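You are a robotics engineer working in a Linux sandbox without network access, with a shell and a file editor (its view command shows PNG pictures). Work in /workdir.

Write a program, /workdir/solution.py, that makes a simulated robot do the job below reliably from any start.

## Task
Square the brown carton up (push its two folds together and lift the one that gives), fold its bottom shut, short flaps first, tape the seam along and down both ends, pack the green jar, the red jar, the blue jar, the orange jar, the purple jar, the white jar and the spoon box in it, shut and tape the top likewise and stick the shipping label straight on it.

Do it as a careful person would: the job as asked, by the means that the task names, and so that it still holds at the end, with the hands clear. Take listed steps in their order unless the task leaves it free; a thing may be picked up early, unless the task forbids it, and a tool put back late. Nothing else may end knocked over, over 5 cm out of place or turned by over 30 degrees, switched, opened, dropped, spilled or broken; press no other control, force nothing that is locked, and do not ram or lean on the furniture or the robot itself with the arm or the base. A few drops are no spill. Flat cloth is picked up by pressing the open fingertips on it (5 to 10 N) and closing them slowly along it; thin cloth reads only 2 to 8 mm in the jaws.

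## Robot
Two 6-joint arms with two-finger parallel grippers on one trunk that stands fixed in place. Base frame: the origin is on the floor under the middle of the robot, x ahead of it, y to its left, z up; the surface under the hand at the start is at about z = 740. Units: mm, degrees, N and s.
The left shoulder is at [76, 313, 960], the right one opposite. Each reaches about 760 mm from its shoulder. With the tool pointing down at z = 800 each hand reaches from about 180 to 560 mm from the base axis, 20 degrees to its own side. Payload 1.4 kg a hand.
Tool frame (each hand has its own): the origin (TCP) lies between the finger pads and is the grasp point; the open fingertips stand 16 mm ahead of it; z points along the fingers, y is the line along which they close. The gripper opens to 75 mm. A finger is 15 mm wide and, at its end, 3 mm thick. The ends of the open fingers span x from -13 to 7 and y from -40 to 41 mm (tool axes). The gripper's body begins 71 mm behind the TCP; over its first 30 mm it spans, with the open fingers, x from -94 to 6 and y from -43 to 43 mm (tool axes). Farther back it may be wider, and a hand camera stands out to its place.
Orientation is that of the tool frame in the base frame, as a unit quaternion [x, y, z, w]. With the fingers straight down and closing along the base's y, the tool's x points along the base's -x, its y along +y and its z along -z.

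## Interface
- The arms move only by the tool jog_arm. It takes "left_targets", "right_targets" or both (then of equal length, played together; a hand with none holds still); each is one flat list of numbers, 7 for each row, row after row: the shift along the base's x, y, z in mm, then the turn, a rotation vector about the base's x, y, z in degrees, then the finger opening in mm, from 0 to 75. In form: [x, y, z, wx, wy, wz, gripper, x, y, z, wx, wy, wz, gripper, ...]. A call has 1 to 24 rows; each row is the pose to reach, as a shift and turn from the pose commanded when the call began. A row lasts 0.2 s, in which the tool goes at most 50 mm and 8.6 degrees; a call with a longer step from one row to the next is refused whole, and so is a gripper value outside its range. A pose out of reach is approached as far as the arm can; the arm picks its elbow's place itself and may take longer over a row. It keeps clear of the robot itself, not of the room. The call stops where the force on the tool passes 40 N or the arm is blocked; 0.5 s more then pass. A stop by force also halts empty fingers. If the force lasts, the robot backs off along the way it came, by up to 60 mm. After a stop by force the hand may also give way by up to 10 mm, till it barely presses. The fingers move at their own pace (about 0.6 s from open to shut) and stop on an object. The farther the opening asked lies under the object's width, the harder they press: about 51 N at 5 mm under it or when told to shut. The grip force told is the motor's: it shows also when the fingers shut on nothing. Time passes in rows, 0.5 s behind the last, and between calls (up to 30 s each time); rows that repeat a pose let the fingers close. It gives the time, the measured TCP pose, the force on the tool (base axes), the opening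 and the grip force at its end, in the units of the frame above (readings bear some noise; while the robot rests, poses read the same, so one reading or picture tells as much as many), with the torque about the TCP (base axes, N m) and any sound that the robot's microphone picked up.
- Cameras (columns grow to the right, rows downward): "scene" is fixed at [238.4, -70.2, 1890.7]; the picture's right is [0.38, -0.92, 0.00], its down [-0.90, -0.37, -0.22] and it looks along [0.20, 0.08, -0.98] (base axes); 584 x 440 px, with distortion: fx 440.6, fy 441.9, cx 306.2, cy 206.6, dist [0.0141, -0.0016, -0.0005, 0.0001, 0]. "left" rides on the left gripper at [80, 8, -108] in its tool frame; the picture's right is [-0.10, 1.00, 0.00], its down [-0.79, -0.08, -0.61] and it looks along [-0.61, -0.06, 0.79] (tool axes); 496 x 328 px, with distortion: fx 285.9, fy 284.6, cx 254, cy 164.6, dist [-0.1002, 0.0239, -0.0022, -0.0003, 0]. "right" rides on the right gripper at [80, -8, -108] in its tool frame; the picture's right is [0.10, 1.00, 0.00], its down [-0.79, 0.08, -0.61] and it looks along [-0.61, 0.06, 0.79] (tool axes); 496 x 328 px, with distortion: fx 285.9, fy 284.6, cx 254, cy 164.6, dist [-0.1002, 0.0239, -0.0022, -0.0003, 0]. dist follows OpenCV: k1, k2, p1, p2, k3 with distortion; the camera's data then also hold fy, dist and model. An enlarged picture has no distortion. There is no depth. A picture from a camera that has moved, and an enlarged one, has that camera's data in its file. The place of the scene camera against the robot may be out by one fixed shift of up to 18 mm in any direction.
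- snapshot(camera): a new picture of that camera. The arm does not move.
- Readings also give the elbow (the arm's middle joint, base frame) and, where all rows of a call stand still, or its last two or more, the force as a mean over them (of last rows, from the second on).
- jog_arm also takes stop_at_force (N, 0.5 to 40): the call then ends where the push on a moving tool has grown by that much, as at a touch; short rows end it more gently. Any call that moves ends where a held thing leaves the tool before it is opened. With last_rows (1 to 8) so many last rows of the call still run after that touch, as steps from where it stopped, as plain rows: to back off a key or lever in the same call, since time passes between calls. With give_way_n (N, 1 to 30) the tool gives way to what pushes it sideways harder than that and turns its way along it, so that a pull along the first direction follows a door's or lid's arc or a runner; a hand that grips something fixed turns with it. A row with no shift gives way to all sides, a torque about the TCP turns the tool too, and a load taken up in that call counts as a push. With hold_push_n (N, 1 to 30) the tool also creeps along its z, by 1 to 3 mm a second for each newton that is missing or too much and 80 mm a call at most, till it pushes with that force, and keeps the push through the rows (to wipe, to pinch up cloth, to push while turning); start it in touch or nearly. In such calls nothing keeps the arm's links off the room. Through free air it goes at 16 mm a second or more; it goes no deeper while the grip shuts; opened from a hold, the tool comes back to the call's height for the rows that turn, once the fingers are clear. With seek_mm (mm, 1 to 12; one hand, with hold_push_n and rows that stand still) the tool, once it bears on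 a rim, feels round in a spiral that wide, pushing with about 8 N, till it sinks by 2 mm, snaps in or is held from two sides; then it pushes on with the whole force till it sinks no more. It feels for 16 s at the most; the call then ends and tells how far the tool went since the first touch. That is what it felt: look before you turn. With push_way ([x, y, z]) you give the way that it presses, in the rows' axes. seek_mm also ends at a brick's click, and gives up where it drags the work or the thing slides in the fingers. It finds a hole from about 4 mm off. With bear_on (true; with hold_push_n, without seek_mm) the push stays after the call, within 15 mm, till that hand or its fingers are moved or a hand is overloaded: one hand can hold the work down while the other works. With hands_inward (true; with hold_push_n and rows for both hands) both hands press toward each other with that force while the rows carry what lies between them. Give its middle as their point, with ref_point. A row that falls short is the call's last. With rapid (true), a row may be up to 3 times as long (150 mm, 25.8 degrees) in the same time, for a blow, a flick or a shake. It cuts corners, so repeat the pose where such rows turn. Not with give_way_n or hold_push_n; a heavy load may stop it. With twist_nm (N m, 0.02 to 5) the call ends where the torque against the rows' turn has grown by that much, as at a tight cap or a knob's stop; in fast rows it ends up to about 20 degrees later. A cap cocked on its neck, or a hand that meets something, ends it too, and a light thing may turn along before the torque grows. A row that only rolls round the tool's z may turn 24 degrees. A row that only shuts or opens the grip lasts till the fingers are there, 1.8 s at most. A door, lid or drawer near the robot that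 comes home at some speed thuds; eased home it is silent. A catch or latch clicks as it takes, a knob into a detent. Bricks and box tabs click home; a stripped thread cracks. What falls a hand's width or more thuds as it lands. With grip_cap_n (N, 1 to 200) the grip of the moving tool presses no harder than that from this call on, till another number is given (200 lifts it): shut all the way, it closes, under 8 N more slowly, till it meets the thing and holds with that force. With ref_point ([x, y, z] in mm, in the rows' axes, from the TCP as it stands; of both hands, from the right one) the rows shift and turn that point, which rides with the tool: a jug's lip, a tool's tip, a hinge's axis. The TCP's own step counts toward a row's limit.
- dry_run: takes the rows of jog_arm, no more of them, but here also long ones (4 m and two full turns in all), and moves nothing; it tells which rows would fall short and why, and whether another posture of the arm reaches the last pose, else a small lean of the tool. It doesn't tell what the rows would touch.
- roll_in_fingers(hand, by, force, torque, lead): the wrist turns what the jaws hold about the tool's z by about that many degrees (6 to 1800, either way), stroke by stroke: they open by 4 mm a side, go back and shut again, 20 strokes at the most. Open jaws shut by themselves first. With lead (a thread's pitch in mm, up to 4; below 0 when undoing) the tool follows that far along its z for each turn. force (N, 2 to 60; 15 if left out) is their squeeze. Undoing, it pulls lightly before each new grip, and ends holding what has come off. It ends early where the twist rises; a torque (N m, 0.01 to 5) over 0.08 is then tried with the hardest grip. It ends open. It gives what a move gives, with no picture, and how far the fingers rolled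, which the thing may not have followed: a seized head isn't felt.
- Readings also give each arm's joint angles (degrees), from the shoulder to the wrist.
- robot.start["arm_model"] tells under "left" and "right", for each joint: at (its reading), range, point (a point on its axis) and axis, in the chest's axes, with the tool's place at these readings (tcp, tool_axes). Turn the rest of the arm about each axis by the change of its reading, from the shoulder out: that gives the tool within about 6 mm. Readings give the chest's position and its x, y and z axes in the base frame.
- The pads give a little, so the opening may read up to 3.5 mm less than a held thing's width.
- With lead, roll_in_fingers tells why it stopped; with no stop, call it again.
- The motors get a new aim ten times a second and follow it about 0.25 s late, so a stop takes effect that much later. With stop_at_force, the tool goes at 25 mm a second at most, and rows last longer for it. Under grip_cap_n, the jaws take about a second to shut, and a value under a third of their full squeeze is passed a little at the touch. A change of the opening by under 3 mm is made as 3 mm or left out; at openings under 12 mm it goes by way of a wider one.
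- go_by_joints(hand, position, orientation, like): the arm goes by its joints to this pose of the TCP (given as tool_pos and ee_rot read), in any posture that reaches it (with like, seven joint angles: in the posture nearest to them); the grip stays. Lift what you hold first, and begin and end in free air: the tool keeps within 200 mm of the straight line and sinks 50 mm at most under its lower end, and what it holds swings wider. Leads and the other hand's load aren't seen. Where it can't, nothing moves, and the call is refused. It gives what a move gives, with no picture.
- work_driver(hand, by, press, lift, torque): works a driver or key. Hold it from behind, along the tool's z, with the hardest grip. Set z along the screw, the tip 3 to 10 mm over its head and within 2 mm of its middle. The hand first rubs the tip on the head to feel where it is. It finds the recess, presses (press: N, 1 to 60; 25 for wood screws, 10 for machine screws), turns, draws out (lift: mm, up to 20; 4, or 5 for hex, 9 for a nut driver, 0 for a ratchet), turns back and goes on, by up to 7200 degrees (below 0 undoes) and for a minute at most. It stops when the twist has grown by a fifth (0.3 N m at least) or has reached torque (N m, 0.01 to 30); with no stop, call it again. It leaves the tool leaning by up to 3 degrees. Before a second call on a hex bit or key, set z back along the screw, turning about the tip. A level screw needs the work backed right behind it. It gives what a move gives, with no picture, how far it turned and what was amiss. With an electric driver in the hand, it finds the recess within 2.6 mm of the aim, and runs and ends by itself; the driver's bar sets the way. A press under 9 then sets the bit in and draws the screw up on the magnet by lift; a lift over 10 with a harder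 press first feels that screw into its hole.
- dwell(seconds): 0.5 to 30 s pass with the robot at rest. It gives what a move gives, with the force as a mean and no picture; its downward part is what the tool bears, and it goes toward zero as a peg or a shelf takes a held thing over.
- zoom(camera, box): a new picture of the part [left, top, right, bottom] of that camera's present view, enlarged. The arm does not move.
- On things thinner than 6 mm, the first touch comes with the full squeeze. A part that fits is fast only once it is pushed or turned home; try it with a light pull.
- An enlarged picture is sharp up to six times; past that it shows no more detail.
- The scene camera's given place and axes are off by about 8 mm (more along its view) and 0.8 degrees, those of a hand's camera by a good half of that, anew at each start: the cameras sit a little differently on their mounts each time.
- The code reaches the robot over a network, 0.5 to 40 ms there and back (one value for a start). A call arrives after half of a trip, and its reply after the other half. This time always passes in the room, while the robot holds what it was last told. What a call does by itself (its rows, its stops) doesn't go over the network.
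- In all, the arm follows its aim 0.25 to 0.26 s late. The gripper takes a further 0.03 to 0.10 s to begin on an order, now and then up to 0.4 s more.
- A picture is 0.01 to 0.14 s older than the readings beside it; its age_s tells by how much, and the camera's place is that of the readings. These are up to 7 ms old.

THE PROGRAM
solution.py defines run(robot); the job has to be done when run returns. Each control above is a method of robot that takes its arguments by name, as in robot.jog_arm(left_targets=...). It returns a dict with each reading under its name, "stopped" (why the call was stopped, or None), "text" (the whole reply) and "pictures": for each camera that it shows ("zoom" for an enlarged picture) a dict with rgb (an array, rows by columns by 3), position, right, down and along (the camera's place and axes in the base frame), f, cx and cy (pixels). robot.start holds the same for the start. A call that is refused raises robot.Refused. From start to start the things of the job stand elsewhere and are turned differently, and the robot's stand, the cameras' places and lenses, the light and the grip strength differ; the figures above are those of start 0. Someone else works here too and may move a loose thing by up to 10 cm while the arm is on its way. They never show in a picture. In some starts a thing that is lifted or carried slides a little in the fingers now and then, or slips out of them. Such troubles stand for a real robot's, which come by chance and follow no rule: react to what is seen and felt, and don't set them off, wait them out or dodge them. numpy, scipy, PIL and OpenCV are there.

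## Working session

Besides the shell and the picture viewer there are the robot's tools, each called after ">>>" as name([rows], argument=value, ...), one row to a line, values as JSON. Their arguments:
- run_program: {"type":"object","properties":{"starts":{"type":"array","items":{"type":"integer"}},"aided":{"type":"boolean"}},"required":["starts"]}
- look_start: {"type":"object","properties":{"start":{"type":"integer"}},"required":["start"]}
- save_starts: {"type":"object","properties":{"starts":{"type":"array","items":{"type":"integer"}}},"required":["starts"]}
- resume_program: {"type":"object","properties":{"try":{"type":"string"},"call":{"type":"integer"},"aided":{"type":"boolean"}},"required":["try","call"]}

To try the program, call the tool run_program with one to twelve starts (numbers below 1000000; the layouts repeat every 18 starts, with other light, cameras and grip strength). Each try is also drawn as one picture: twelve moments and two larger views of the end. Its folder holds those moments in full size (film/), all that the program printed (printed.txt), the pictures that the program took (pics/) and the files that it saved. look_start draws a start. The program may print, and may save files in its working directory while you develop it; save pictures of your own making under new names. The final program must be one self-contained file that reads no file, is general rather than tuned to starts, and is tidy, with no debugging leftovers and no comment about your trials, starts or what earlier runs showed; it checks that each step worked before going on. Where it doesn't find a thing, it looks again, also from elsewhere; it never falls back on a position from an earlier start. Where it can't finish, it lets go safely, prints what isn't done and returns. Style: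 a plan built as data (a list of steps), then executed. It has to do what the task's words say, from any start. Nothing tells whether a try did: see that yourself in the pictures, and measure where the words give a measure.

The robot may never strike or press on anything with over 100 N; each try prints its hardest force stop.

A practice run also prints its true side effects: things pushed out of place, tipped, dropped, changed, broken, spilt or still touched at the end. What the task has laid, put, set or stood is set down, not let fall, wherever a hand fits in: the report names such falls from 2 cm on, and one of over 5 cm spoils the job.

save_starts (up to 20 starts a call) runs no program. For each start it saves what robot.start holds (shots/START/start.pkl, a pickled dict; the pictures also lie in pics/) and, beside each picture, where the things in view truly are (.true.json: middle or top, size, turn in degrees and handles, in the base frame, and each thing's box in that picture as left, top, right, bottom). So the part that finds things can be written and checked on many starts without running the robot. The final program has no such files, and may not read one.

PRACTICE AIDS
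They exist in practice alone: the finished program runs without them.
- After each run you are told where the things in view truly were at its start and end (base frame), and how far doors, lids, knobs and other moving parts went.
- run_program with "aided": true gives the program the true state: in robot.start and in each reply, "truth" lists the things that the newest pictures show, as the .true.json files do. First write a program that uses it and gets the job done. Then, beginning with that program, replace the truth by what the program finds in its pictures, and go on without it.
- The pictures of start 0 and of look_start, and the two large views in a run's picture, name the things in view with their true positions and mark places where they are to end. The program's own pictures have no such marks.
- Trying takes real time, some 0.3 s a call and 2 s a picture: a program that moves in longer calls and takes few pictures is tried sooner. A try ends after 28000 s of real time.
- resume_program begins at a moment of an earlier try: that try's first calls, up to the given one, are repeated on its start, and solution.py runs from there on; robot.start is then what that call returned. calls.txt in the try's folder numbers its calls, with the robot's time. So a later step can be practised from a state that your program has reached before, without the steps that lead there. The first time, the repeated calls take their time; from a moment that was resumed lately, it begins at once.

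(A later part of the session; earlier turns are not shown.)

```bash
cd /workdir; cat src/d_carton.py src/l_handle.py src/m_fold.py
```

```text
# ---------------------------------------------------------------------------------------------
# The carton's shape
# ---------------------------------------------------------------------------------------------

LONG, SHORT, CARD, FLAP = 220, 150, 3.5, 75
LONG_WALL, SHORT_WALL = 91, 84
HALF_FLAT = LONG_WALL / 2 + FLAP
FLAT_HEIGHT, FLAT_ANGLE, OVERFOLD = 12.5, 2, 134
CREASE_TORQUE = 1.55
SHORT_FLAPS, LONG_FLAPS = (0, 2), (1, 3)
UPRIGHT, SHUT = (0, 0, 0, 0), (90, 90, 90, 90)


def right_fold(angle):
    """The rising fold of a sleeve that lies on a long wall, whose middle is the origin."""
    return vec(0, -LONG / 2 - SHORT * cos(angle), CARD + SHORT * sin(angle))


def sleeve_solids(base, angle):
    """The four sides, flaps included, of a lying sleeve that is opened by this angle."""
    low, top = base @ shift(0, -LONG / 2, CARD), base @ shift(right_fold(angle))
    across = shift(0, LONG, 0)
    return [block(low, (-HALF_FLAT, 0, -CARD), (HALF_FLAT, LONG, 0)),
            block(top, (-HALF_FLAT, 0, 0), (HALF_FLAT, LONG, CARD)),
            block(low @ rot(X, -angle), (-HALF_FLAT, -SHORT, -CARD), (HALF_FLAT, 0, 0)),
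            block(low @ across @ rot(X, -angle), (-HALF_FLAT, -SHORT, 0), (HALF_FLAT, 0, CARD))]


def hinge(box, side):
    """The frame of an upper flap's crease: x along it, y inward, z along the unfolded flap.

    A box's frame lies in its middle, x along the seam, z up; side 0 is the one at +x.
    """
    out, up = (SHORT, LONG_WALL) if side in LONG_FLAPS else (LONG, SHORT_WALL)
    return box @ rot(Z, 90 * side) @ shift(out / 2, 0, up / 2) @ rot(Z, 90)


def flap_solid(box, side, angle):
    half = (LONG if side in LONG_FLAPS else SHORT) / 2 - CARD
    return block(hinge(box, side) @ rot(X, -np.asarray(angle)), (-half, -CARD, 0), (half, 0, FLAP))


def wall_solid(box, side):
    half, height = (LONG / 2, LONG_WALL) if side in LONG_FLAPS else (SHORT / 2, SHORT_WALL)
    return block(hinge(box, side), (-half, -CARD, -height), (half, 0, 0))


def box_solids(box, upper=UPRIGHT, lower=UPRIGHT):
    return ([flap_solid(box, side, upper[side]) for side in range(4)]
            + [wall_solid(box, side) for side in range(4)]
            + [flap_solid(box @ rot(X, 180), side, lower[side]) for side in range(4)])


def extent(flaps):
    """How far one end of the box, with its flaps at these angles, reaches from the middle."""
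    return LONG_WALL / 2 + max(CARD, FLAP * cos(flaps[1]), FLAP * cos(flaps[3]))


def box_outline(above, below):
    """Points, as balls, all over a box that reaches this far above and below its middle."""
    grid = choices(x=np.linspace(-1, 1, 7), y=np.linspace(-1, 1, 5), z=np.linspace(-1, 1, 7))
    points = np.hstack(grid)
    x, y, z = points[(np.abs(points) == 1).any(-1)].T
    return vec(x * (LONG / 2 + CARD), y * (SHORT / 2 + CARD), (above - below + z * (above + below)) / 2, 0)


# ---------------------------------------------------------------------------------------------
# Picking things up and setting them down
# ---------------------------------------------------------------------------------------------

def holds_on(arm):
    return abs(arm.width - arm.load.width) < 6


def pick_up(cell, hand, load):
    """From the start of the load's way, goes down it, grips and comes up again."""
    arm = cell.arms[hand]
    cell.move(speed=15, hold=1, **{hand: map(Aim, load.way[1:])})
    if abs(cell.grip(hand, 0) - load.width) > 6:
        cell.grip(hand, load.opening)
        raise Trouble(f'the hand missed the {load.name}')
    arm.load = load
    cell.handled.add(load.name)
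    del cell.things[load.name]
    cell.move(speed=14, **{hand: map(Aim, load.way[::-1])})
    held_rep(cell, hand, 'lifted')  #dbg


def put_down(cell, hand, way, opening, way_out):
    """From the start of a way, goes down it till the load stands, which may hang lower than it was taken."""
    arm, load = cell.arms[hand], cell.arms[hand].load
    held_rep(cell, hand, 'carried')  #dbg
    cell.move(speed=18, hold=1, **{hand: map(Aim, way[1:-2])})
    cell.move(speed=5, hold=1, stop_at_force=22, **{hand: map(Aim, way[-2:])})
    cell.st('down', [hand])  #dbg
    expect(holds_on(arm), f'the {load.name} slipped out of the hand')
    expect(norm(place(arm.pose - way[-1])) < 24, f'something is in the way of the {load.name}')
    arm.load = NO_LOAD
    cell.grip(hand, opening)
    cell.set_thing(load.name, way[-1] @ inv(load.grasp))
    cell.move(speed=15, **{hand: map(Aim, way_out)})


def put_back(cell, hand):
    """Sets the load down where it was taken, or, if it has been lost, notes where to look for it."""
    arm, load = cell.arms[hand], cell.arms[hand].load
    if holds_on(arm):
        cell.travel(hand, load.way[0])
        put_down(cell, hand, load.way, load.opening, load.way[-2::-1])
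    else:
        taken, lost = (pose @ inv(load.grasp) for pose in (load.way[-1], arm.pose))
        cell.set_thing(load.name, moved(taken, *place(lost - taken)[:2], wrap(heading(lost) - heading(taken))))
        arm.load = NO_LOAD


# ---------------------------------------------------------------------------------------------
# Squaring, turning and folding the carton
# ---------------------------------------------------------------------------------------------

# Stages of squaring: opening angle, squeezing force, slide to the right, lift of the left fold.
SQUEEZE = ((2, 0, 0, 0), (2, 19, 0, 0), (8, 19, 0, 0), (16, 17, 0, 0), (30, 13, 0, 0), (40, 9, 0, 4),
           (50, 7, 0, 14), (60, 5.5, 0, 26), (70, 4.5, 60, 28), (80, 4, 130, 28), (92, 3.5, 130, 12),
           (104, 3, 130, 0))
CAGE = 34
PRESS_SPOTS = (-100, -85, -70, -57, -33, -17, 0, 17, 33, 57, 70, 85, 100)


def inset(x):
    """How far the edge of the flat sleeve stands back at this place: the flaps are narrower."""
    return CARD * (np.abs(x) > LONG_WALL / 2)


def cage_point(angle, lean):
    """Where the lower fingertip goes: on the fold at first, later with the corner between the jaws."""
    share = np.clip((angle - 30) / 40, 0, 1)
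    rise = 0.7 + share * (CARD - CAGE * sin(lean) - 0.7)
    steep = np.maximum(angle, 70)
    return right_fold(angle) + vec(0, -share * (CARD + rise * cos(steep)) / sin(steep), rise)


Squaring = namedtuple('Squaring', 'left left_contact right over rest')
CAGE_CONTACT = vec(-3, -CAGE / 2, TIP)


def plan_square(cell):
    """Ways for both hands to open the sleeve from where it stands and to over-fold it."""
    angle, _, slide, lift = np.array(SQUEEZE, float).T
    base, angle = cell.sleeve, np.maximum(angle, cell.opened)
    slide = slide * np.clip(at(inv(cell.flat), place(base))[1] / slide[-1] + 1, 0, 1)
    bases = base @ shift(0, -slide - LONG / 2, 0) @ rot(X, atan2(lift, LONG)) @ shift(0, LONG / 2, 0)
    rest, early = base @ shift(0, -slide[-1], 0), np.clip((60 - angle) / 30, 0, 1)

    c = choices(x=PRESS_SPOTS, lean=(24, 30), late=(36, 48), out=(0, 14), spin=(0, 25, 50))
    lean = c.lean + (c.late - c.lean) * np.clip((angle - 55) / 35, 0, 1)
    attitude = rot(X, -lean) @ rot(Y, -c.out) @ rot(Z, c.spin) @ DOWN
    tip_corners = vec(np.array([-5, -5, 6, 6]), np.array([-3, 3, -3, 3]), TIP)
    tips = along(attitude[:, :1], tip_corners)
    lead = np.exp(-tips[..., 1:2]) / np.exp(-tips[..., 1:2]).sum(1, keepdims=True)
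    contact = (lead * tip_corners).sum(1, keepdims=True)
    height = np.maximum(2.8, 0.7 + along(attitude[:, :1], contact)[..., 2] - tips[..., 2].min(1, keepdims=True))
    lefts = shift(at(bases, vec(c.x, LONG / 2 - inset(c.x) * early, height)) - place(base)) @ base
    lefts = cell.options('left', lefts @ attitude @ shift(-contact), 0, np.abs(c.x + 10) / 150 + (height - 2.8) / 3,
                         without=['carton'], touched=sleeve_solids(bases, angle))
    if not lefts:
        return -np.inf, None
    left, left_x = lefts[0], c.x[lefts[0].number, 0]

    c = choices(x=PRESS_SPOTS, lean=(16, 22), out=(0, 8, 16))
    attitude = rot(X, c.lean) @ rot(Y, -c.out) @ DOWN @ shift(-CAGE_CONTACT)
    rights = bases @ shift(cage_point(angle, c.lean) + vec(c.x, inset(c.x) * early, 0)) @ attitude
    overs = rest @ shift(cage_point(vec(100, 112, 120, 128, OVERFOLD), c.lean) + vec(c.x, 0, 0)) @ attitude
    joint, free = cell.room('right', rights, CAGE, without=['carton'])
    joint = np.minimum(joint, joint_room(cell.arms['right'].joints_for(overs)).min(-1))
    cost = np.abs(c.x - left_x) / 150 + np.abs(c.x + 10) / 300 + c.out / 100
    score, n = top(zip(merit(joint, free) - cost.ravel(), itertools.count()))
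    return weakest(left.merit, score), Squaring(left.way, contact[left.number, 0], rights[n], overs[n], rest)


def square_up(cell):
    """Opens the flat sleeve, carries it clear of the goods and over-folds it so that it stays square."""
    left, right, base = cell.arms['left'], cell.arms['right'], cell.sleeve
    ways = best(plan_square(cell))
    left.contact, right.contact = ways.left_contact, CAGE_CONTACT
    line = unit(at(ways.left, left.contact) - at(ways.right, right.contact)) * np.array(SQUEEZE)[:, 1:2]
    flat = cell.opened < 15

    def stand(away, up=(0, 0)):
        return {'left': Aim(shift(along(base, away * Y) + up[0] * Z) @ ways.left[0], 0),
                'right': Aim(shift(along(base, -away * Y) + up[1] * Z) @ ways.right[0], CAGE)}

    def squeeze(*stages, up=(0, 0)):
        cell.move(speed=14, hold=1,
                  left=[Aim(shift(up[0] * Z) @ ways.left[k], 0, -line[k]) for k in stages],
                  right=[Aim(shift(up[1] * Z) @ ways.right[k], CAGE, line[k]) for k in stages])
        cell.st(f'squeezed{stages}'); cell.ang()  #dbg
        return norm(at(left.pose, left.contact) - at(right.pose, right.contact))

    for hand, aim in stand(6 if flat else 20, (70, 70)).items():
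        cell.travel(hand, aim.pose, aim.opening)
    expect_unmoved(cell)
    for up in ((0, 0), (-0.5, -1.5), (0, 1.5), (1.5, 0), (1.5, 3), (0, -3)):
        cell.move(speed=18, hold=1, **stand(6 if flat else 20, up))
        cell.move(hold=1, **stand(-1.5, up))
        if not flat:
            break
        if 'FAKE' in globals(): break  #dbg
        if squeeze(1, up=up) - squeeze(2, 3, 4, up=up) > 0:
            break
        squeeze(3, 2, 1, 0, up=up)
    else:
        raise Trouble('the sleeve did not open')
    cell.set_sleeve(base, 30)
    for stages in ((5, 6, 7), (8, 9), (10, 11)):
        squeeze(*stages)
    cell.set_sleeve(ways.rest, 90)
    cell.move(hold=1, right=Aim(None, CAGE, line[-1] - 5 * Z))
    cell.press('right', -Z, 7, most=5)
    cell.st('held'); cell.ang()  #dbg
    cell.move(left=[Aim(shift(along(base, step)) @ ways.left[-1]) for step in ((0, 25, 30), (0, 100, 130))])
    cell.move(speed=14, right=[Aim(pose, CAGE, -4 * Z) for pose in ways.over[1:]])
    cell.press('right', -Z, 7)
    cell.call('dwell', seconds=4)
    cell.st('over'); cell.ang()  #dbg
    cell.move(speed=14, right=[Aim(shift(0, 0, 3) @ pose) for pose in (*ways.over[-2::-1], ways.right[-2])]
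              + [Aim(shift(along(base, (0, -25, 45))) @ ways.right[-2])])
    left.contact = right.contact = TIP * Z
    cell.st('released'); cell.zoom_at(place(ways.rest), 400); cell.ang()  #dbg
    cell.go_home(*HANDS)
    cell.snap('scene'); cell.ang()  #dbg


def carry_way(cell, goal):
    """The poses of a carried box, and of the frame in which the hands pinch it.

    They pinch it where it will hang the right way up. A box that is tipped over is set on its edge
    and pivots the last part between the fingertips. A packed one is too heavy for them and slides.
    """
    start, above, below = cell.box, extent(cell.upper), extent(cell.lower)
    outline = box_outline(above, below)
    tipping = wrap(atan2(*goal[2, 1:3]) - atan2(*start[2, 1:3]))
    up = goal[2, :3]
    rim = 5 if cell.packed else 27 if (cell.upper if up[2] > 0 else cell.lower)[0] > 20 else 34
    pinch = shift(up * vec(0, 45, rim) + abs(up[1]) * (above - below) / 7 * Z)
    balance = atan2((goal @ pinch)[2, 3] - TABLE, (start @ pinch)[2, 3] - TABLE)
    pivots = tipping / 90 * (68 - balance) * np.linspace(1, 0, 4)
    landing = goal @ rot(X, -pivots)
    edge = outline[carried(landing[0], outline)[:, 2].argmin(), :3]
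    landing = shift(at(goal, edge) - at(landing, edge)) @ landing
    flight = blend(start, landing[0], np.linspace(0, 1, 5))
    flight = shift(0, 0, TABLE + (0 if cell.packed else 18) - carried(flight, outline)[..., 2].min(-1)) @ flight
    boxes = np.array([start, *flight, *landing])
    return boxes, boxes @ pinch @ rot(X, np.r_[np.zeros(6), pivots - pivots[0]])


def hug_end(hand, way):
    """Which end wall of the box is this hand's: +1 or -1 along its x."""
    return 1 if (along(way[3], X) @ Y > 0) == (hand == 'left') else -1


def hug_options(cell, hand, boxes, pinches):
    """Ways for the edge of a hand's shut fingertips to press on its end wall all along a carry."""
    end = hug_end(hand, boxes)
    c = choices(spin=range(0, 360, 10), tilt=(-56, -46, -32, 32, 46, 56))
    grasp = (shift(end * (LONG / 2 + CARD), 0, 0) @ rot(Y, -90 * end) @ rot(Z, c.spin) @ rot(X, c.tilt)
             @ shift(-1, -3 * np.sign(c.tilt), -TIP))
    off = shift(18 * end, 0, 0)
    poses = np.array([pinches[0] @ off, *pinches, pinches[-1] @ off]) @ grasp
    return cell.options(hand, poses, 0, without=['carton'],
                        touched=box_solids(np.array([boxes[0], *boxes, boxes[-1]]), cell.upper, cell.lower))


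def plan_carry(cell, goal):
    """The merit of a carry, and the box's way with the best pair of grips."""
    boxes, pinches = carry_way(cell, goal)
    swept = carried(boxes, box_outline(extent(cell.upper), extent(cell.lower)))
    room = gap(swept, cell.solids('table', 'carton'))
    if (room[2:] < min(8, room[0] - 2)).any():
        return -np.inf, None
    score, grips = cell.pair(*(hug_options(cell, hand, boxes, pinches) for hand in HANDS))
    return score - max(0, 1 - room[2:].min() / 25), (boxes, grips)


def carry(cell, goal):
    """Takes the box between the fingertips of both hands to another pose on the table."""
    way, grips = best(plan_carry(cell, goal))
    print('carry', I(place(goal)), I(heading(goal)), [grips[h].merit.round(2) for h in HANDS])  #dbg
    for hand in HANDS:
        cell.travel(hand, grips[hand].way[0], 0)
    expect_unmoved(cell)
    squeeze, cell.or_else = 9 if cell.packed else 7, [goal]
    aims = {hand: [Aim(pose, 0, -squeeze * hug_end(hand, way) * along(box, X))
                   for pose, box in zip(grips[hand].way[1:], way)] for hand in HANDS}
    cell.move(speed=12, **{hand: [Aim(aims[hand][0].pose), aims[hand][0]] for hand in HANDS})
    for part in (slice(1, 3), slice(3, 6), slice(6, None)):
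        cell.move(speed=18, hold=1, **{hand: aims[hand][part] for hand in HANDS})
        cell.st('carried'); cell.snap('scene'); cell.ang()  #dbg
    cell.move(speed=15, **{hand: [Aim(pose) for pose in grips[hand].way[-2:]] for hand in HANDS})
    cell.set_box(goal)
    cell.or_else = [shift(place(goal - way[0]) * (X + Y)) @ way[0] @ inv(goal) @ cell.box]
    cell.go_home(*HANDS)


def flap_ways(box, side, angles, offset=0, face=1, opening=0, radius=48, stances=None):
    """Ways for a fingertip to push one flap through these angles, and their costs; each begins off the flap.

    It pushes on the outer face (`face` 1) or the inner one (-1). Open fingers straddle the wall.
    """
    flaps = rot(X, -np.array([angles[0], *angles], float))
    c = stances or choices(spin=range(0, 360, 180 if opening else 30), lean=range(-30, 46, 15),
                           tilt=range(-45, 46, 15), yaw=(0,))
    finger = vec(1, np.where(c.spin < 180, 1, -1), 1)
    edges = finger * (FINGER_EDGES + opening / 2 * Y)
    edges = edges if opening else np.concatenate([edges, edges * vec(1, -1, 1)], 1)
    skin = -CARD * (face > 0)
    poses = (shift(at(flaps, vec(offset, skin, radius))) @ rot(Z, c.yaw) @ rot(X, face * c.lean) @ rot(Y, c.tilt)
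             @ rot(Z, c.spin) @ DOWN @ shift(-finger * vec(1, opening / 2, TIP)))
    local = at((inv(flaps) @ poses)[:, :, None], edges[:, None])
    sunk = np.where(local[..., 2] < FLAP, face * (local[..., 1] - skin), 0).max(-1)
    back = sunk + 16 * (np.arange(len(flaps)) == 0)
    cost = norm(vec(c.lean, c.tilt, c.yaw)).ravel() / 300 + sunk.max(-1) / 60
    return hinge(box, side) @ shift(-face * back[..., None] * along(flaps, Y)) @ poses, cost


def flap_options(cell, hand, poses, opening, cost, moving, own):
    """The feasible ones of such ways, with the flaps `moving` by them, the hand's `own` among these."""
    solids = box_solids(cell.box, [moving.get(side, angle) for side, angle in enumerate(cell.upper)])[:8]
    return cell.options(hand, poses, opening, cost, without=['carton'], pushed=[solids[side] for side in own],
                        touched=[solid for side, solid in enumerate(solids) if side not in own])


def sides_by_hand(box, sides):
    """Which of two opposite flaps each hand takes."""
    left_first = place(hinge(box, sides[0]))[1] > place(hinge(box, sides[1]))[1]
    return dict(zip(HANDS, sides if left_first else sides[::-1]))


Fold = namedtuple('Fold', 'pair angles rest face opening radius')
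OVERFOLD_SHORT = Fold(SHORT_FLAPS, (0, 15, 30, 50, 70, 90, 110, 130, 145, 160), 88, 1, 62, 46)
SHUT_LONG = Fold(LONG_FLAPS, (0, 8, 16, 25, 38, 52, 64, 77, 90), 51, 1, 0, 62)
SPREAD_SHORT = Fold(SHORT_FLAPS, (0, -15, -35, -55, -75, -95), -50, -1, 0, 55)
RAISE_SHORT = Fold(SHORT_FLAPS, (-54, -35, -15, 5, 22, 40), 6, 1, 0, 55)


def plan_flaps(cell, fold):
    """Ways for both hands to push two opposite flaps at once, in line with each other."""
    moving, plans = {side: np.array([fold.angles[0], *fold.angles]) for side in fold.pair}, []
    for offset in (0, -35, 35):
        options = {}
        for hand, side in sides_by_hand(cell.box, fold.pair).items():
            poses, cost = flap_ways(cell.box, side, fold.angles, offset if side < 2 else -offset,
                                    fold.face, fold.opening, fold.radius)
            options[hand] = flap_options(cell, hand, poses, fold.opening, cost, moving, [side])
        score, ways = cell.pair(**options)
        plans.append((score - abs(offset) / 300, ways))
        if score > GOOD:
            break
    return top(plans)


def flap_aims(cell, side, poses, angles):
    """The aims that take a flap through these angles; a crease resists evenly once it yields."""
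    angles, rest, crease = np.array(angles, float), cell.upper[side], hinge(cell.box, side)
    radius = norm(at(inv(crease) @ poses[-1], TIP * Z)[1:])
    bent = np.clip((angles - rest) / (13 + abs(rest) / 2), -1, 1)
    pushes = CREASE_TORQUE * (LONG if side in LONG_FLAPS else SHORT) / radius * bent
    pushes[-1] += 4 * (side in LONG_FLAPS)
    normals = along(crease @ rot(X, -angles), Y)
    return [Aim(pose, None, push * normal) for pose, push, normal in zip(poses, pushes, normals)]


def push_flaps(cell, fold):
    """Both hands push two opposite flaps and let them spring back; tells how far each hand stayed short.

    A flap that is well ahead of the other goes first and is held down, to keep the box in place.
    """
    sides, ways = sides_by_hand(cell.box, fold.pair), best(plan_flaps(cell, fold))
    print('flaps', [ways[h].merit.round(2) for h in HANDS])  #dbg
    for hand in HANDS:
        cell.travel(hand, ways[hand].way[0], fold.opening)
    expect_unmoved(cell)
    aims = {hand: flap_aims(cell, sides[hand], ways[hand].way[1:], fold.angles) for hand in HANDS}
    for hand in HANDS:
        if cell.upper[sides[hand]] > cell.upper[sides[OTHER[hand]]] + 30:
            cell.move(speed=14, **{hand: [*aims.pop(hand), Aim(None, None, -10 * Z)]})
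            cell.st('anchor'); cell.snap('scene'); cell.ang()  #dbg
    cell.move(speed=12, hold=6, **aims)
    cell.st('pushed'); cell.snap('scene'); cell.ang()  #dbg
    short = [norm(at(cell.arms[hand].pose - ways[hand].way[-1], TIP * Z)) for hand in HANDS]
    back = [k + 1 for k, angle in enumerate(fold.angles) if fold.face * (angle - fold.rest) > -15][::-1]
    cell.move(speed=14, **{hand: [*map(Aim, ways[hand].way[back]), Aim(shift(0, 0, 60) @ ways[hand].way[back[-1]])]
                           for hand in HANDS})
    cell.set_box(upper=[fold.rest if side in fold.pair else angle for side, angle in enumerate(cell.upper)])
    cell.go_home(*HANDS)
    return short


# One hand can hold both short flaps: its fingertips on the far one, the roots of its fingers on the
# near one. Stages of getting there: way from the near crease, height, and the hand's lean.
BRIDGING, BRIDGE_SPAN = ((110, 3, 30), (160, 3, 30), (162, -6, 42)), 118
FOLDING_SHORT, FOLDING_LONG = (15, 40, 65, 85, 96), SHUT_LONG.angles
TRAPPED = 6


def plan_tuck(cell):
    """Ways for one hand to bridge the short flaps, and for the other to help and then fold a long flap."""
    sides, plans = sides_by_hand(cell.box, SHORT_FLAPS), []
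    angles = (cell.upper[0], *FOLDING_SHORT)
    folding = np.array([angles[0], *angles] + [97] * len(BRIDGING))
    way, height, lean = np.array(BRIDGING, float).T
    for hand, long in itertools.product(HANDS, LONG_FLAPS):
        helper, crease = OTHER[hand], hinge(cell.box, sides[hand])
        toward = np.sign(at(inv(crease), place(hinge(cell.box, long)))[0])
        c = choices(spin=(270,), lean=lean[:1], tilt=(0,), yaw=toward * np.array((-4, 0, 6, 12)))
        offset = -25 * toward - BRIDGE_SPAN * sin(c.yaw)
        poses, cost = flap_ways(cell.box, sides[hand], angles, offset, radius=55, stances=c)
        bridge = (crease @ shift(offset, way, CARD + height) @ rot(Z, c.yaw) @ rot(X, lean) @ rot(Z, c.spin)
                  @ DOWN @ shift(5, 0, -TIP))
        moving = {side: folding for side in SHORT_FLAPS}
        bridges = flap_options(cell, hand, np.concatenate([poses, bridge], 1), 0, cost, moving, SHORT_FLAPS)
        poses, cost = flap_ways(cell.box, sides[helper], angles, -32 * toward, radius=45)
        holds = flap_options(cell, helper, poses[:, np.minimum(range(len(folding)), len(angles))], 0, cost,
                             moving, [sides[helper]])
        score, ways = cell.pair(**{hand: bridges, helper: holds})
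        if ways:
            moving = {0: 90, 2: 90, long: np.array([0, *FOLDING_LONG])}
            poses, cost = flap_ways(cell.box, long, FOLDING_LONG, radius=64)
            still = cell.arms[hand].balls(ways[hand].way[-1], 0)
            apart = arms_apart(arm_balls(helper, poses[:, :TRAPPED + 1:2], 0), still).min(-1)
            cost = cost + np.where(apart > 4, np.maximum(0, 1 - apart / 25), np.inf)
            plans += [(weakest(score, push.merit), (hand, long, ways, push))
                      for push in flap_options(cell, helper, poses, 0, cost, moving, [long])[:1]]
    return top(plans)


def tuck_flaps(cell):
    """Folds the short flaps over the goods and traps them under one long flap."""
    bridger, long, ways, push = best(plan_tuck(cell))
    helper, angles = OTHER[bridger], (cell.upper[0], *FOLDING_SHORT)
    print('tuck', bridger, long, [w.merit.round(2) for w in (*ways.values(), push)])  #dbg
    for hand in HANDS:
        cell.travel(hand, ways[hand].way[0], 0)
    expect_unmoved(cell)
    cell.move(speed=12, hold=1, **{hand: flap_aims(cell, side, ways[hand].way[1:], angles)
                                   for hand, side in sides_by_hand(cell.box, SHORT_FLAPS).items()})
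    cell.st(); cell.snap('scene'); cell.ang()  #dbg
    cell.move(speed=12, hold=1, **{bridger: [Aim(pose, 0, -force * Z)
                                            for pose, force in zip(ways[bridger].way[-3:], (1, 1, 5))]})
    cell.st(); cell.snap('scene'); cell.ang()  #dbg
    cell.set_box(upper=(90, 0, 90, 0))
    cell.move(speed=14, **{helper: [Aim(None), Aim(shift(0, 0, 50) @ ways[helper].way[-1])]})
    cell.travel(helper, push.way[0])
    cell.st(); cell.snap('scene'); cell.ang()  #dbg
    aims = flap_aims(cell, long, push.way[1:], FOLDING_LONG)
    cell.move(speed=10, hold=1, **{helper: aims[:TRAPPED]})
    cell.st(); cell.snap('scene'); cell.ang()  #dbg
    cell.move(speed=14, **{bridger: [Aim(None), Aim(shift(0, 0, 100) @ ways[bridger].way[-1])]})
    cell.go_home(bridger)
    cell.move(speed=10, hold=6, **{helper: aims[TRAPPED:]})
    cell.st(); cell.snap('scene'); cell.ang()  #dbg
    cell.move(speed=14, **{helper: [*map(Aim, push.way[:TRAPPED - 2:-1]), Aim(shift(0, 0, 60) @ push.way[TRAPPED])]})
    cell.set_box(upper=[90 if side in SHORT_FLAPS else 51 * (side == long) for side in range(4)])
    cell.go_home(helper)
```

```bash
cd /workdir; sed -n 60,95p src/c_motion.py; cat src/n_tape.py src/o_pack.py
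```

```text
    def pose_for(self, joints):
        return foot_error(self.hand, self.errors) @ forward(self.hand, joints + self.errors[JOINTS])

    def lead(self, joints, force):
        """How far the command must lead the joints to bear the load and push with this force."""
        frames = link_frames(self.hand, joints)
        tool = frames[5] @ shift(WRIST_TO_TCP)
        torque = (joint_torques(self.hand, frames, at(tool, self.contact), force)
                  + joint_torques(self.hand, frames, at(tool @ inv(self.load.grasp), self.load.middle), self.load.weight * Z))
        return np.degrees(torque / STIFFNESS)

    def command_for(self, pose, force):
        joints = self.joints_for(pose)
        joints = joints - flex(self.hand, joints)
        joints = joints + self.lead(joints, force)
        if (joints < JOINT_LOW).any() or (joints > JOINT_HIGH).any():
            raise Trouble(f'the {self.hand} arm cannot reach')
        return forward(self.hand, joints)

    def push(self):
        """The force that the contact point exerts, from how far the joints trail the command."""
        idle = self.lead(self.joints, np.zeros(3))
        trail = inverse(self.hand, self.command) - self.joints - idle
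        return np.linalg.lstsq((self.lead(self.joints, np.eye(3)) - idle).T, trail, rcond=None)[0]

    def trunk_room(self, joints):
        """The room from the trunk as the robot itself reckons it, by its readings."""
        return gap(arm_balls(self.hand, forward(self.hand, joints), 75)[..., 3:, :], TRUNK + MOUNTS) - 14

    def balls(self, pose=None, opening=None):
        pose = self.aim if pose is None else pose
        own = arm_balls(self.hand, pose, self.opening if opening is None else opening)
        return np.concatenate([own, carried(pose @ inv(self.load.grasp), self.load.balls)], -2)


class Cell:
# ---------------------------------------------------------------------------------------------
# The tape gun. Its frame lies in the middle of the handle, x toward the roller, and z is up
# while it lies on the table.
# ---------------------------------------------------------------------------------------------

GUN_LEVEL, HANDLE_WIDTH = 29, 22
ROLLER = vec(235, -32, 0)
GUN_BALLS = np.array([(x, 0, 0, 17) for x in (-42, -15, 15, 45)]
                     + [(128.7 + 34 * cos(a), 28.3 + 34 * sin(a), z, 21) for a in range(0, 360, 45) for z in (-9, 9)]
                     + [(x, y, z, 10) for x, y in ((80, -15), (150, -22), (195, -25), (222, -15), (235, -32))
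                        for z in (-19, 17)])


def gun_solids(gun):
    return [block(gun, (-58, -11, -GUN_LEVEL), (75, 11, 18)), drum(gun @ shift(128.7, 28.3, -GUN_LEVEL), 54, 60),
            block(gun, (150, -45, -GUN_LEVEL), (248, 10, 26))]


def gun_grasp(turned, lean, reach=30):
    """The tool's pose on the handle; `turned` puts the hand's camera on the roller's side."""
    return shift(reach, 0, -19) @ rot(Y, -np.asarray(lean)) @ rot(Z, 180 * turned) @ DOWN @ shift(0, 0, -TIP)


TAPE_GRASP, TURN_GRASP = gun_grasp(1, 20), gun_grasp(0, 0)


# The stations of a strip up one end, along the seam and down the other end: the roller's way along
# the seam and its height over the lid, the handle's elevation, and the push along and upward.
# At the corners the push turns later than the way, or the roller would be caught under them.
TAPE_WAY = np.array([
    (-151, -52, 92, 0, 0), (-126, -52, 92, 0, 0), (-126, -52, 92, 7, 0), (-126, -45, 92, 7, 2.5),
    (-126, -15, 90, 6.5, 2.5), (-126, -5, 90, 5, 2.5), (-120, 8, 90, 4.5, 2), (-104, 13, 90, 2.5, 0),
    (-98, 12.5, 90, 2, -7), (-55, 12.5, 90, 1.5, -7.5), (-5, 12.5, 88, 1.5, -7.5), (30, 12.5, 72, 1.5, -7.5),
    (65, 12.5, 54, 1.5, -7.5), (98, 12.5, 46, 1.5, -7), (106, 12.5, 45, 2, -5), (124, 4, 43, 2, -3.5),
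    (128, -10, 41, 0, -2.5), (126, -12, 40, -7, -2), (126, -52, 40, -7, -2), (134, -52, 66, -4, 0),
    (161, -42, 66, 0, 0)])
STUCK, CLIMBED, TACKED, CROSSED, ROUNDED, DOWN_END, CUT = 2, 7, 10, 12, 16, 18, 19


def tape_way(seam):
    """The gun's poses and pushes at the stations; `seam` lies on the shut flaps, x the way of travel."""
    way, up, raised, ahead, upward = TAPE_WAY.T
    guns = seam @ shift(way, 0, up) @ rot(Y, 180 - raised) @ rot(X, -90) @ shift(-ROLLER)
    return guns, along(seam, vec(ahead, 0, upward))


def gun_lifts(grasps):
    """Ways down onto the handle for these tool poses."""
    return shift(0, 0, vec(70, 40, 20, 0)) @ grasps


def gun_access(cell, gun, grasp):
    """The merit of taking or laying the gun at this pose with this grasp."""
    room = gap(carried(gun, GUN_BALLS), cell.solids('table', GUN))
    joint, free = cell.room('right', gun_lifts(gun @ grasp)[None], 50, without=[GUN])
    return float(merit(joint[0], min(free[0], 2 * room)))


def plan_gun_turn(cell):
    """Where to lay the gun so that the hand can take it both ways round."""
    c = choices(turn=range(30, 100, 10), x=range(-90, 91, 30), y=range(-120, 61, 20))
    spots = cell.gun_home @ shift(c.x, c.y, 0) @ rot(Z, c.turn)
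    room = gap(carried(spots[:, 0], GUN_BALLS), cell.solids('table', GUN))
    overhang = np.maximum(0, 50 - cell.inside_table(at(spots[:, 0], (128.7, 28.3, 0))))
    cost = 1 - np.clip(room / 30, 0, 1) + overhang / 20 + (np.hypot(c.x, c.y + 120) / 500 + c.turn / 400).ravel()
    ways = np.concatenate([gun_lifts(spots @ grasp) for grasp in (TURN_GRASP, TAPE_GRASP)], 1)
    return top((option.merit, spots[option.number, 0]) for option in
               cell.options('right', ways, 50, np.where(room > 8, cost, np.inf), without=[GUN]))


def take_gun(cell, grasp):
    gun = cell.poses[GUN]
    cell.travel('right', gun_lifts(gun @ grasp)[0], 50)
    found = gun_search(cell)([take_view(cell, 'right')], gun, 0)
    print('gun check', found.sure, I(place(found.pose) - place(gun)))  #dbg
    expect(found.sure and norm(place(found.pose - gun)) < 10, 'the tape gun is no longer where it was')
    pick_up(cell, 'right', Load(GUN, gun_lifts(gun @ grasp), 50, grasp, HANDLE_WIDTH, 4.6, vec(120, 12, 0), GUN_BALLS))


def lay_gun(cell, gun):
    way = gun_lifts(gun @ cell.arms['right'].load.grasp)
    cell.travel('right', way[0])
    put_down(cell, 'right', way, 50, way[:1])


def lid(box):
    """The frame in the middle of the shut upper flaps, x along the seam toward the left hand."""
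    return box @ rot(Z, 90 * sides_by_hand(box, SHORT_FLAPS)['left']) @ shift(0, 0, LONG_WALL / 2 + CARD)


def lid_solid(seam):
    return block(seam, (-LONG / 2 - CARD, -SHORT / 2 - CARD, -LONG_WALL), (LONG / 2 + CARD, SHORT / 2 + CARD, 0))


# Fingertips coming down on the lid: their heights and, where each takes one of the long flaps,
# their opening and the force that the flaps need.
DESCENT, SPREAD, FLAP_SPRINGS = vec(75, 38, 25, 12, 0), vec(66, 66, 54, 46, 42), vec(0, 0, 4, 8, 11)


def press_options(cell, hand, seam, spots, opening, others, count=1):
    """The best ways for fingertips to come down on one of these spots of the lid, clear of the other arm's balls."""
    shut = not np.any(opening)
    c = choices(spot=range(len(spots)), spin=range(0, 360, 30 if shut else 180), lean=range(-60, 61, 15),
                tilt=range(-60, 61, 20) if shut else (0,))
    x, y = np.array(spots, float)[c.spot.astype(int)].transpose(2, 0, 1)
    poses = seam @ shift(x, y, DESCENT) @ rot(X, c.tilt) @ rot(Y, c.lean) @ rot(Z, c.spin) @ DOWN @ shift(-1, 0, -TIP)
    kept = []
    for option in cell.options(hand, poses, opening, np.hypot(c.lean, c.tilt) / 150, without=['carton'],
                               touched=[lid_solid(seam)]):
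        if len(kept) >= count and option.merit < kept[count - 1].merit:
            break
        apart = arms_apart(others[::2, None], arm_balls(hand, option.way[::4], np.max(opening))).min()
        if apart > 8:
            kept.append(option._replace(merit=option.merit - max(0, 0.9 - apart / 35)))
            kept.sort(key=lambda option: -option.merit)
    return kept[:count]


def bear_down(cell, hand, option, force, springs=(0, 0, 0, 0, 0)):
    """From the start of a way, comes down on the lid, which resists with the forces `springs`, and stays there."""
    aims = [Aim(pose, opening, -spring * Z) for pose, opening, spring in zip(option.way, option.opening, springs)]
    cell.move(speed=10, **{hand: [*aims, Aim(None, None, -0.8 * force * Z)]})
    cell.press(hand, -Z, force, most=8)
    cell.st('borne', [hand])  #dbg
    expect(norm(at(cell.arms[hand].pose - option.way[-1], TIP * Z)) < 18, f'the {hand} hand slid off the lid')


def let_up(cell, hand, sideways=0 * Z):
    pose = cell.arms[hand].aim
    cell.move(speed=12, **{hand: [Aim(None), Aim(shift(0, 0, 12) @ pose), Aim(shift(sideways + 60 * Z) @ pose)]})


def plan_tape(cell):
    """The merit of taping the box where it stands, and the left hand's two holds."""
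    arm, seam = cell.arms['right'], lid(cell.box)
    guns, _ = tape_way(seam)
    poses = guns @ TAPE_GRASP
    balls = np.concatenate([arm_balls('right', poses, HANDLE_WIDTH), carried(guns, GUN_BALLS)], -2)
    joints = arm.joints_for(poses)
    score = merit(joint_room(joints).min(), min(gap(balls, cell.solids('carton', GUN)).min(),
                                                arm.trunk_room(joints).min()))
    if np.isfinite(score):
        first = press_options(cell, 'left', seam, [(72, 0), (86, 0)], SPREAD, balls[:TACKED + 1])
        second = press_options(cell, 'left', seam, [(x, -55) for x in (-70, -25, 25)], 0, balls[CROSSED:])
        if first and second:
            return weakest(score, first[0].merit, second[0].merit), (first[0], second[0])
    return -np.inf, None


def tape(cell):
    """Runs a strip over the seam with the gun in the right hand.

    The left hand holds the flaps shut till the strip does, then the box, and takes up the roller's push.
    """
    left, right, seam = cell.arms['left'], cell.arms['right'], lid(cell.box)
    first, second = best(plan_tape(cell))
    print('tape', [o.merit.round(2) for o in (first, second)])  #dbg
    aims, ahead = [Aim(gun @ TAPE_GRASP, None, push) for gun, push in zip(*tape_way(seam))], along(seam, X)

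    def roll(start, end, share=0, speed=8, hold=1):
        ways = {'right': aims[start + 1:end + 1]}
        if share:
            ways['left'] = [Aim(None, None, left.force * Z - share * (aim.force @ ahead) * ahead) for aim in ways['right']]
        cell.move(speed=speed, hold=hold, **ways)
        tape_rep(cell, seam, end, 230 * (end in (TACKED, DOWN_END, CUT)))  #dbg

    cell.travel('left', first.way[0], first.opening[0])
    expect_unmoved(cell)
    bear_down(cell, 'left', first, 21, FLAP_SPRINGS)
    cell.set_box(upper=SHUT)
    cell.travel('right', shift(0, 0, 40) @ aims[0].pose)
    held_rep(cell, 'right', 'at start')  #dbg
    right.contact, cell.sounds = at(inv(TAPE_GRASP), ROLLER), ''
    roll(-1, STUCK, 1.05, speed=10, hold=4)
    roll(STUCK, CLIMBED, 1.05, speed=7)
    cell.catch_up('right', Z)
    roll(CLIMBED, TACKED, 1.05)
    expect('rip' in cell.sounds, 'the tape did not stick')
    let_up(cell, 'left', 40 * ahead)
    cell.go_home('left')
    roll(TACKED, CROSSED, speed=9)
    cell.travel('left', second.way[0], 0)
    bear_down(cell, 'left', second, 16)
    roll(CROSSED, ROUNDED, 0.6)
    cell.catch_up('right', -Z)
    roll(ROUNDED, DOWN_END, 0.6)
    roll(DOWN_END, CUT, 0.6)
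    print(cell.sounds)  #dbg
    roll(CUT, CUT + 1, 0.6)
    right.contact = TIP * Z
    let_up(cell, 'left')
    cell.go_home('left')
    cell.move(speed=15, right=Aim(shift(0, 0, 110) @ right.aim))
    expect('snap' in cell.sounds, 'the tape was not cut')


# ---------------------------------------------------------------------------------------------
# Packing. An item's frame lies in the middle of its foot.
# ---------------------------------------------------------------------------------------------

SPOON_BOX = 'spoon box'
ITEMS = ('green jar', 'red jar', 'blue jar', 'orange jar', 'purple jar', 'white jar', SPOON_BOX)
JAR_RADIUS, JAR_HEIGHT, SPOON_SIZE = 24, 56, vec(115, 34, 32)
FLOOR, WORK = -SHORT_WALL / 2, vec(410, -20, TABLE)
# Where each item is lowered into the box and where it is slid to, x toward the left hand.
PATTERN = (((60, 10), (85, 27)), ((45, -20), (85, -27)), ((10, 15), (37.5, 27)), ((-3, -20), (37.5, -27)),
           ((-36, 15), (-10.5, 27)), ((-50, -20), (-10.5, -27)), ((-80, 0), (-67, 0)))


def item_solids(name, pose):
    if name == SPOON_BOX:
        return [block(pose, SPOON_SIZE * vec(-0.5, -0.5, 0), SPOON_SIZE * vec(0.5, 0.5, 1))]
    return [drum(pose, JAR_RADIUS, JAR_HEIGHT)]


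def item_balls(name):
    if name == SPOON_BOX:
        return vec(np.linspace(-42, 42, 5), 0, 17, 17)
    return vec(0, 0, vec(24, 36), 24)


def item_width(name):
    return SPOON_SIZE[1] if name == SPOON_BOX else 2 * JAR_RADIUS


Hold = namedtuple('Hold', 'lean offset depth')


def item_grasp(name, hold, tilt=0):
    """The tool's pose on an item: leaning, off its middle, the pads this deep under its top."""
    height = SPOON_SIZE[2] if name == SPOON_BOX else JAR_HEIGHT
    return (shift(-hold.offset, 0, height - hold.depth) @ rot(X, tilt) @ rot(Y, -hold.lean) @ DOWN
            @ shift(0, 0, 8 - TIP))


def packing_holds(name):
    if name == SPOON_BOX:
        return [Hold(lean, offset, 6) for lean in (-8, 0, 10, 20) for offset in (20, 32, 44)]
    return [Hold(lean, 0, 10) for lean in (-16, -8, 0, 8, 16, 24)]


def moving_holds(name):
    if name == SPOON_BOX:
        return [Hold(lean, offset, 13) for lean in (0, 15, -15, 30, 45) for offset in (0, -35, 35)]
    return [Hold(lean, 0, 18 - lean / 6) for lean in (0, 15, -15, 30, 42, 52, 58, 63)]


def item_spins(name):
    return range(0, 360, 180 if name == SPOON_BOX else 15)


def table_options(cell, hand, name, pose, hold, taking=True):
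    """Ways down to an item's place on the table, and back up. The jaws straighten a skew spoon box."""
    slack = (0, -12, 12, -25, 25) if name == SPOON_BOX and taking else (0,)
    c = choices(spin=item_spins(name), opening=(75, item_width(name) + 14), slant=(0, 0.6), skew=slack,
                tilt=slack if hold.depth > 10 else (0,))
    away = unit((place(pose) - place(cell.things['carton'][0].pose)) * (X + Y))
    lifts = shift(vec(85, 45, 15, 0)[:, None] * (Z + c.slant[..., None] * away))
    offset = shift(-hold.offset, 0, 0)
    poses = lifts @ pose @ rot(Z, c.spin) @ offset @ rot(Z, c.skew) @ inv(offset) @ item_grasp(name, hold, c.tilt)
    own = gap(carried(lifts[:, :2] @ pose, item_balls(name)), cell.solids('table', name)).min(-1)
    cost = (75 - c.opening) / 60 * (1 + np.abs(c.skew)) + (np.abs(c.skew) + np.abs(c.tilt)) / 40 + c.slant / 4
    return cell.options(hand, poses, c.opening, np.where(own > 0, cost.ravel(), np.inf), without=[name])


def floor(box):
    """The frame in the middle of the box's floor, x toward the left hand."""
    return box @ rot(Z, 90 * sides_by_hand(box, SHORT_FLAPS)['left']) @ shift(0, 0, FLOOR)


def packed_pose(box, name):
    return floor(box) @ shift(*PATTERN[ITEMS.index(name)][1], 0) @ rot(Z, 90)


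def pack_options(cell, hand, name, hold):
    """Ways to lower an item into the box and slide it to its place, nudging its neighbours along."""
    c = choices(spin=item_spins(name), tilt=(0, -8, 8) if name == SPOON_BOX else (0,), back=(0, -8, 12))
    start, end = PATTERN[ITEMS.index(name)]
    entry = -60 * SIDE[hand]
    stops = np.array([(entry, 0, 175), (start[0], start[1] / 2, 100), (*start, 42), (*end, 5),
                      (*end, 3 * (name == SPOON_BOX)), (*end, 30), (end[0], 0, 90), (entry, 0, 150)])
    stops = stops - c.back[..., None] * np.isin(range(8), (1, 2))[:, None] * X
    grasp = item_grasp(name, hold, c.tilt)
    poses = floor(cell.box) @ shift(stops) @ rot(Z, 90 + c.spin) @ grasp
    packed = ITEMS[:ITEMS.index(name)]
    inside = [solid for other in packed for solid in item_solids(other, packed_pose(cell.box, other))]
    around = cell.solids('table', name, *packed)
    fingers, own = carried(poses, finger_balls(item_width(name))), carried(poses @ inv(grasp), item_balls(name))
    free = np.min([gap(carried(poses, HAND_BODY), around + inside).min(-1), gap(fingers, around).min(-1) + 5,
                   gap(fingers[:, 2], inside) + 3, gap(own[:, 2], around + inside)], 0)
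    nudge = np.maximum(0, -gap(fingers[:, 4], inside))
    merits = merit(joint_room(cell.arms[hand].joints_for(poses)).min(-1), 2 * free) - nudge / 20
    merits = merits - np.ravel(np.abs(c.tilt) + np.abs(c.back)) / 100
    return [Option(merits[n], n, poses[n], 0) for n in np.argsort(-merits)[:1] if np.isfinite(merits[n])]


def take_item(cell, hand, name, hold, option):
    """Picks an item up, after a last look at it from just above."""
    pose, way = cell.poses[name], option.way
    cell.travel(hand, way[0], option.opening[0])
    if hold.lean < 35:
        found = item_search(cell, name)([take_view(cell, hand)], pose, 12)
        off = place(found.pose - pose)
        print('item check', found.sure, off)  #dbg
        expect(found.sure and norm(off) < 8, f'the {name} is no longer where it was')
        way = shift(off / 2) @ way
    pick_up(cell, hand, Load(name, way, option.opening[0], item_grasp(name, hold), item_width(name), 1.2, 0 * Z, item_balls(name)))


def bare_spots(cell, name):
    """Places of the table for an item, away from the work and near the left hand, the best first."""
    c = choices(x=range(180, 660, 25), y=range(-300, 600, 25), yaw=range(0, 180, 45 if name == SPOON_BOX else 180))
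    spots = on_table(c.x, c.y, c.yaw)[:, 0]
    room = gap(carried(spots, item_balls(name)), cell.solids('table', name))
    costs = (np.abs(norm((place(spots) - BASE['left'])[:, :2]) - 340) / 120 - np.minimum(room, 60) / 25
             + np.maximum(0, 330 - norm(place(spots) - WORK)) / 70)
    usable = (room > 20) & (cell.inside_table(place(spots)) > 15)
    return spots[usable][np.argsort(costs[usable])]


def move_item(cell, name, suits):
    """Sets an item down on a bare place of the table whose pose `suits`."""
    takes = [(options[0].merit - abs(hold.lean) / 150, hand, hold, options[0])
             for hand in HANDS for hold in moving_holds(name)
             if (options := table_options(cell, hand, name, cell.poses[name], hold))]
    expect(takes, f'the {name} is out of reach')
    takes = sorted(takes, key=lambda take: -take[0])[:3]
    spots, plans = bare_spots(cell, name), []
    while len(spots) and len(plans) < 3 and top(plans)[0] < GOOD:
        score, plan = top((weakest(score, puts[0].merit), (hand, hold, take, puts[0])) for score, hand, hold, take in takes
                          if (puts := table_options(cell, hand, name, spots[0], hold, taking=False)))
        if plan and suits(spots[0]):
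            plans.append((score, plan))
        spots = spots[norm(place(spots) - place(spots[0])) + np.abs(heading(spots) - heading(spots[0])) > 40]
    hand, hold, take, put = best(*plans)
    print('move', name, hand, hold, take.merit.round(2), put.merit.round(2), I(place(put.way[-1])))  #dbg
    take_item(cell, hand, name, hold, take)
    cell.travel(hand, put.way[0])
    put_down(cell, hand, put.way, put.opening[0], put.way[-2::-1])
    cell.go_home(hand)
    find_item(cell, name)


def packing_ways(cell, name):
    """The best few ways into the box for an item: hand, hold and option."""
    puts = [(hand, hold, options[0]) for hand in HANDS for hold in packing_holds(name)
            if (options := pack_options(cell, hand, name, hold))]
    return sorted(puts, key=lambda put: -put[2].merit)[:6]


def plan_pick(cell, name, pose, puts):
    """The best way to take an item from this pose so that it can go in by one of the ways `puts`."""
    return top((weakest(put.merit, takes[0].merit), (hand, hold, takes[0], put)) for hand, hold, put in puts
               if (takes := table_options(cell, hand, name, pose, hold)))


def pack_item(cell, name):
    """Puts an item in its place in the box, first setting it nearer if need be."""
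    puts = packing_ways(cell, name)
    expect(puts, f'there is no room in the carton for the {name}')
    wanted = min(FAIR, puts[0][2].merit - 0.3)
    if plan_pick(cell, name, cell.poses[name], puts)[0] < wanted:
        move_item(cell, name, lambda pose: plan_pick(cell, name, pose, puts)[0] > wanted)
    hand, hold, take, put = best(plan_pick(cell, name, cell.poses[name], puts))
    print('pack', name, hand, hold, take.merit.round(2), put.merit.round(2))  #dbg
    take_item(cell, hand, name, hold, take)
    cell.travel(hand, put.way[0])
    expect_unmoved(cell)
    put_down(cell, hand, put.way[:5], item_width(name) + 5, put.way[5:])
    cell.packed.append(name)
    del cell.things[name]
    cell.go_home(hand)
```

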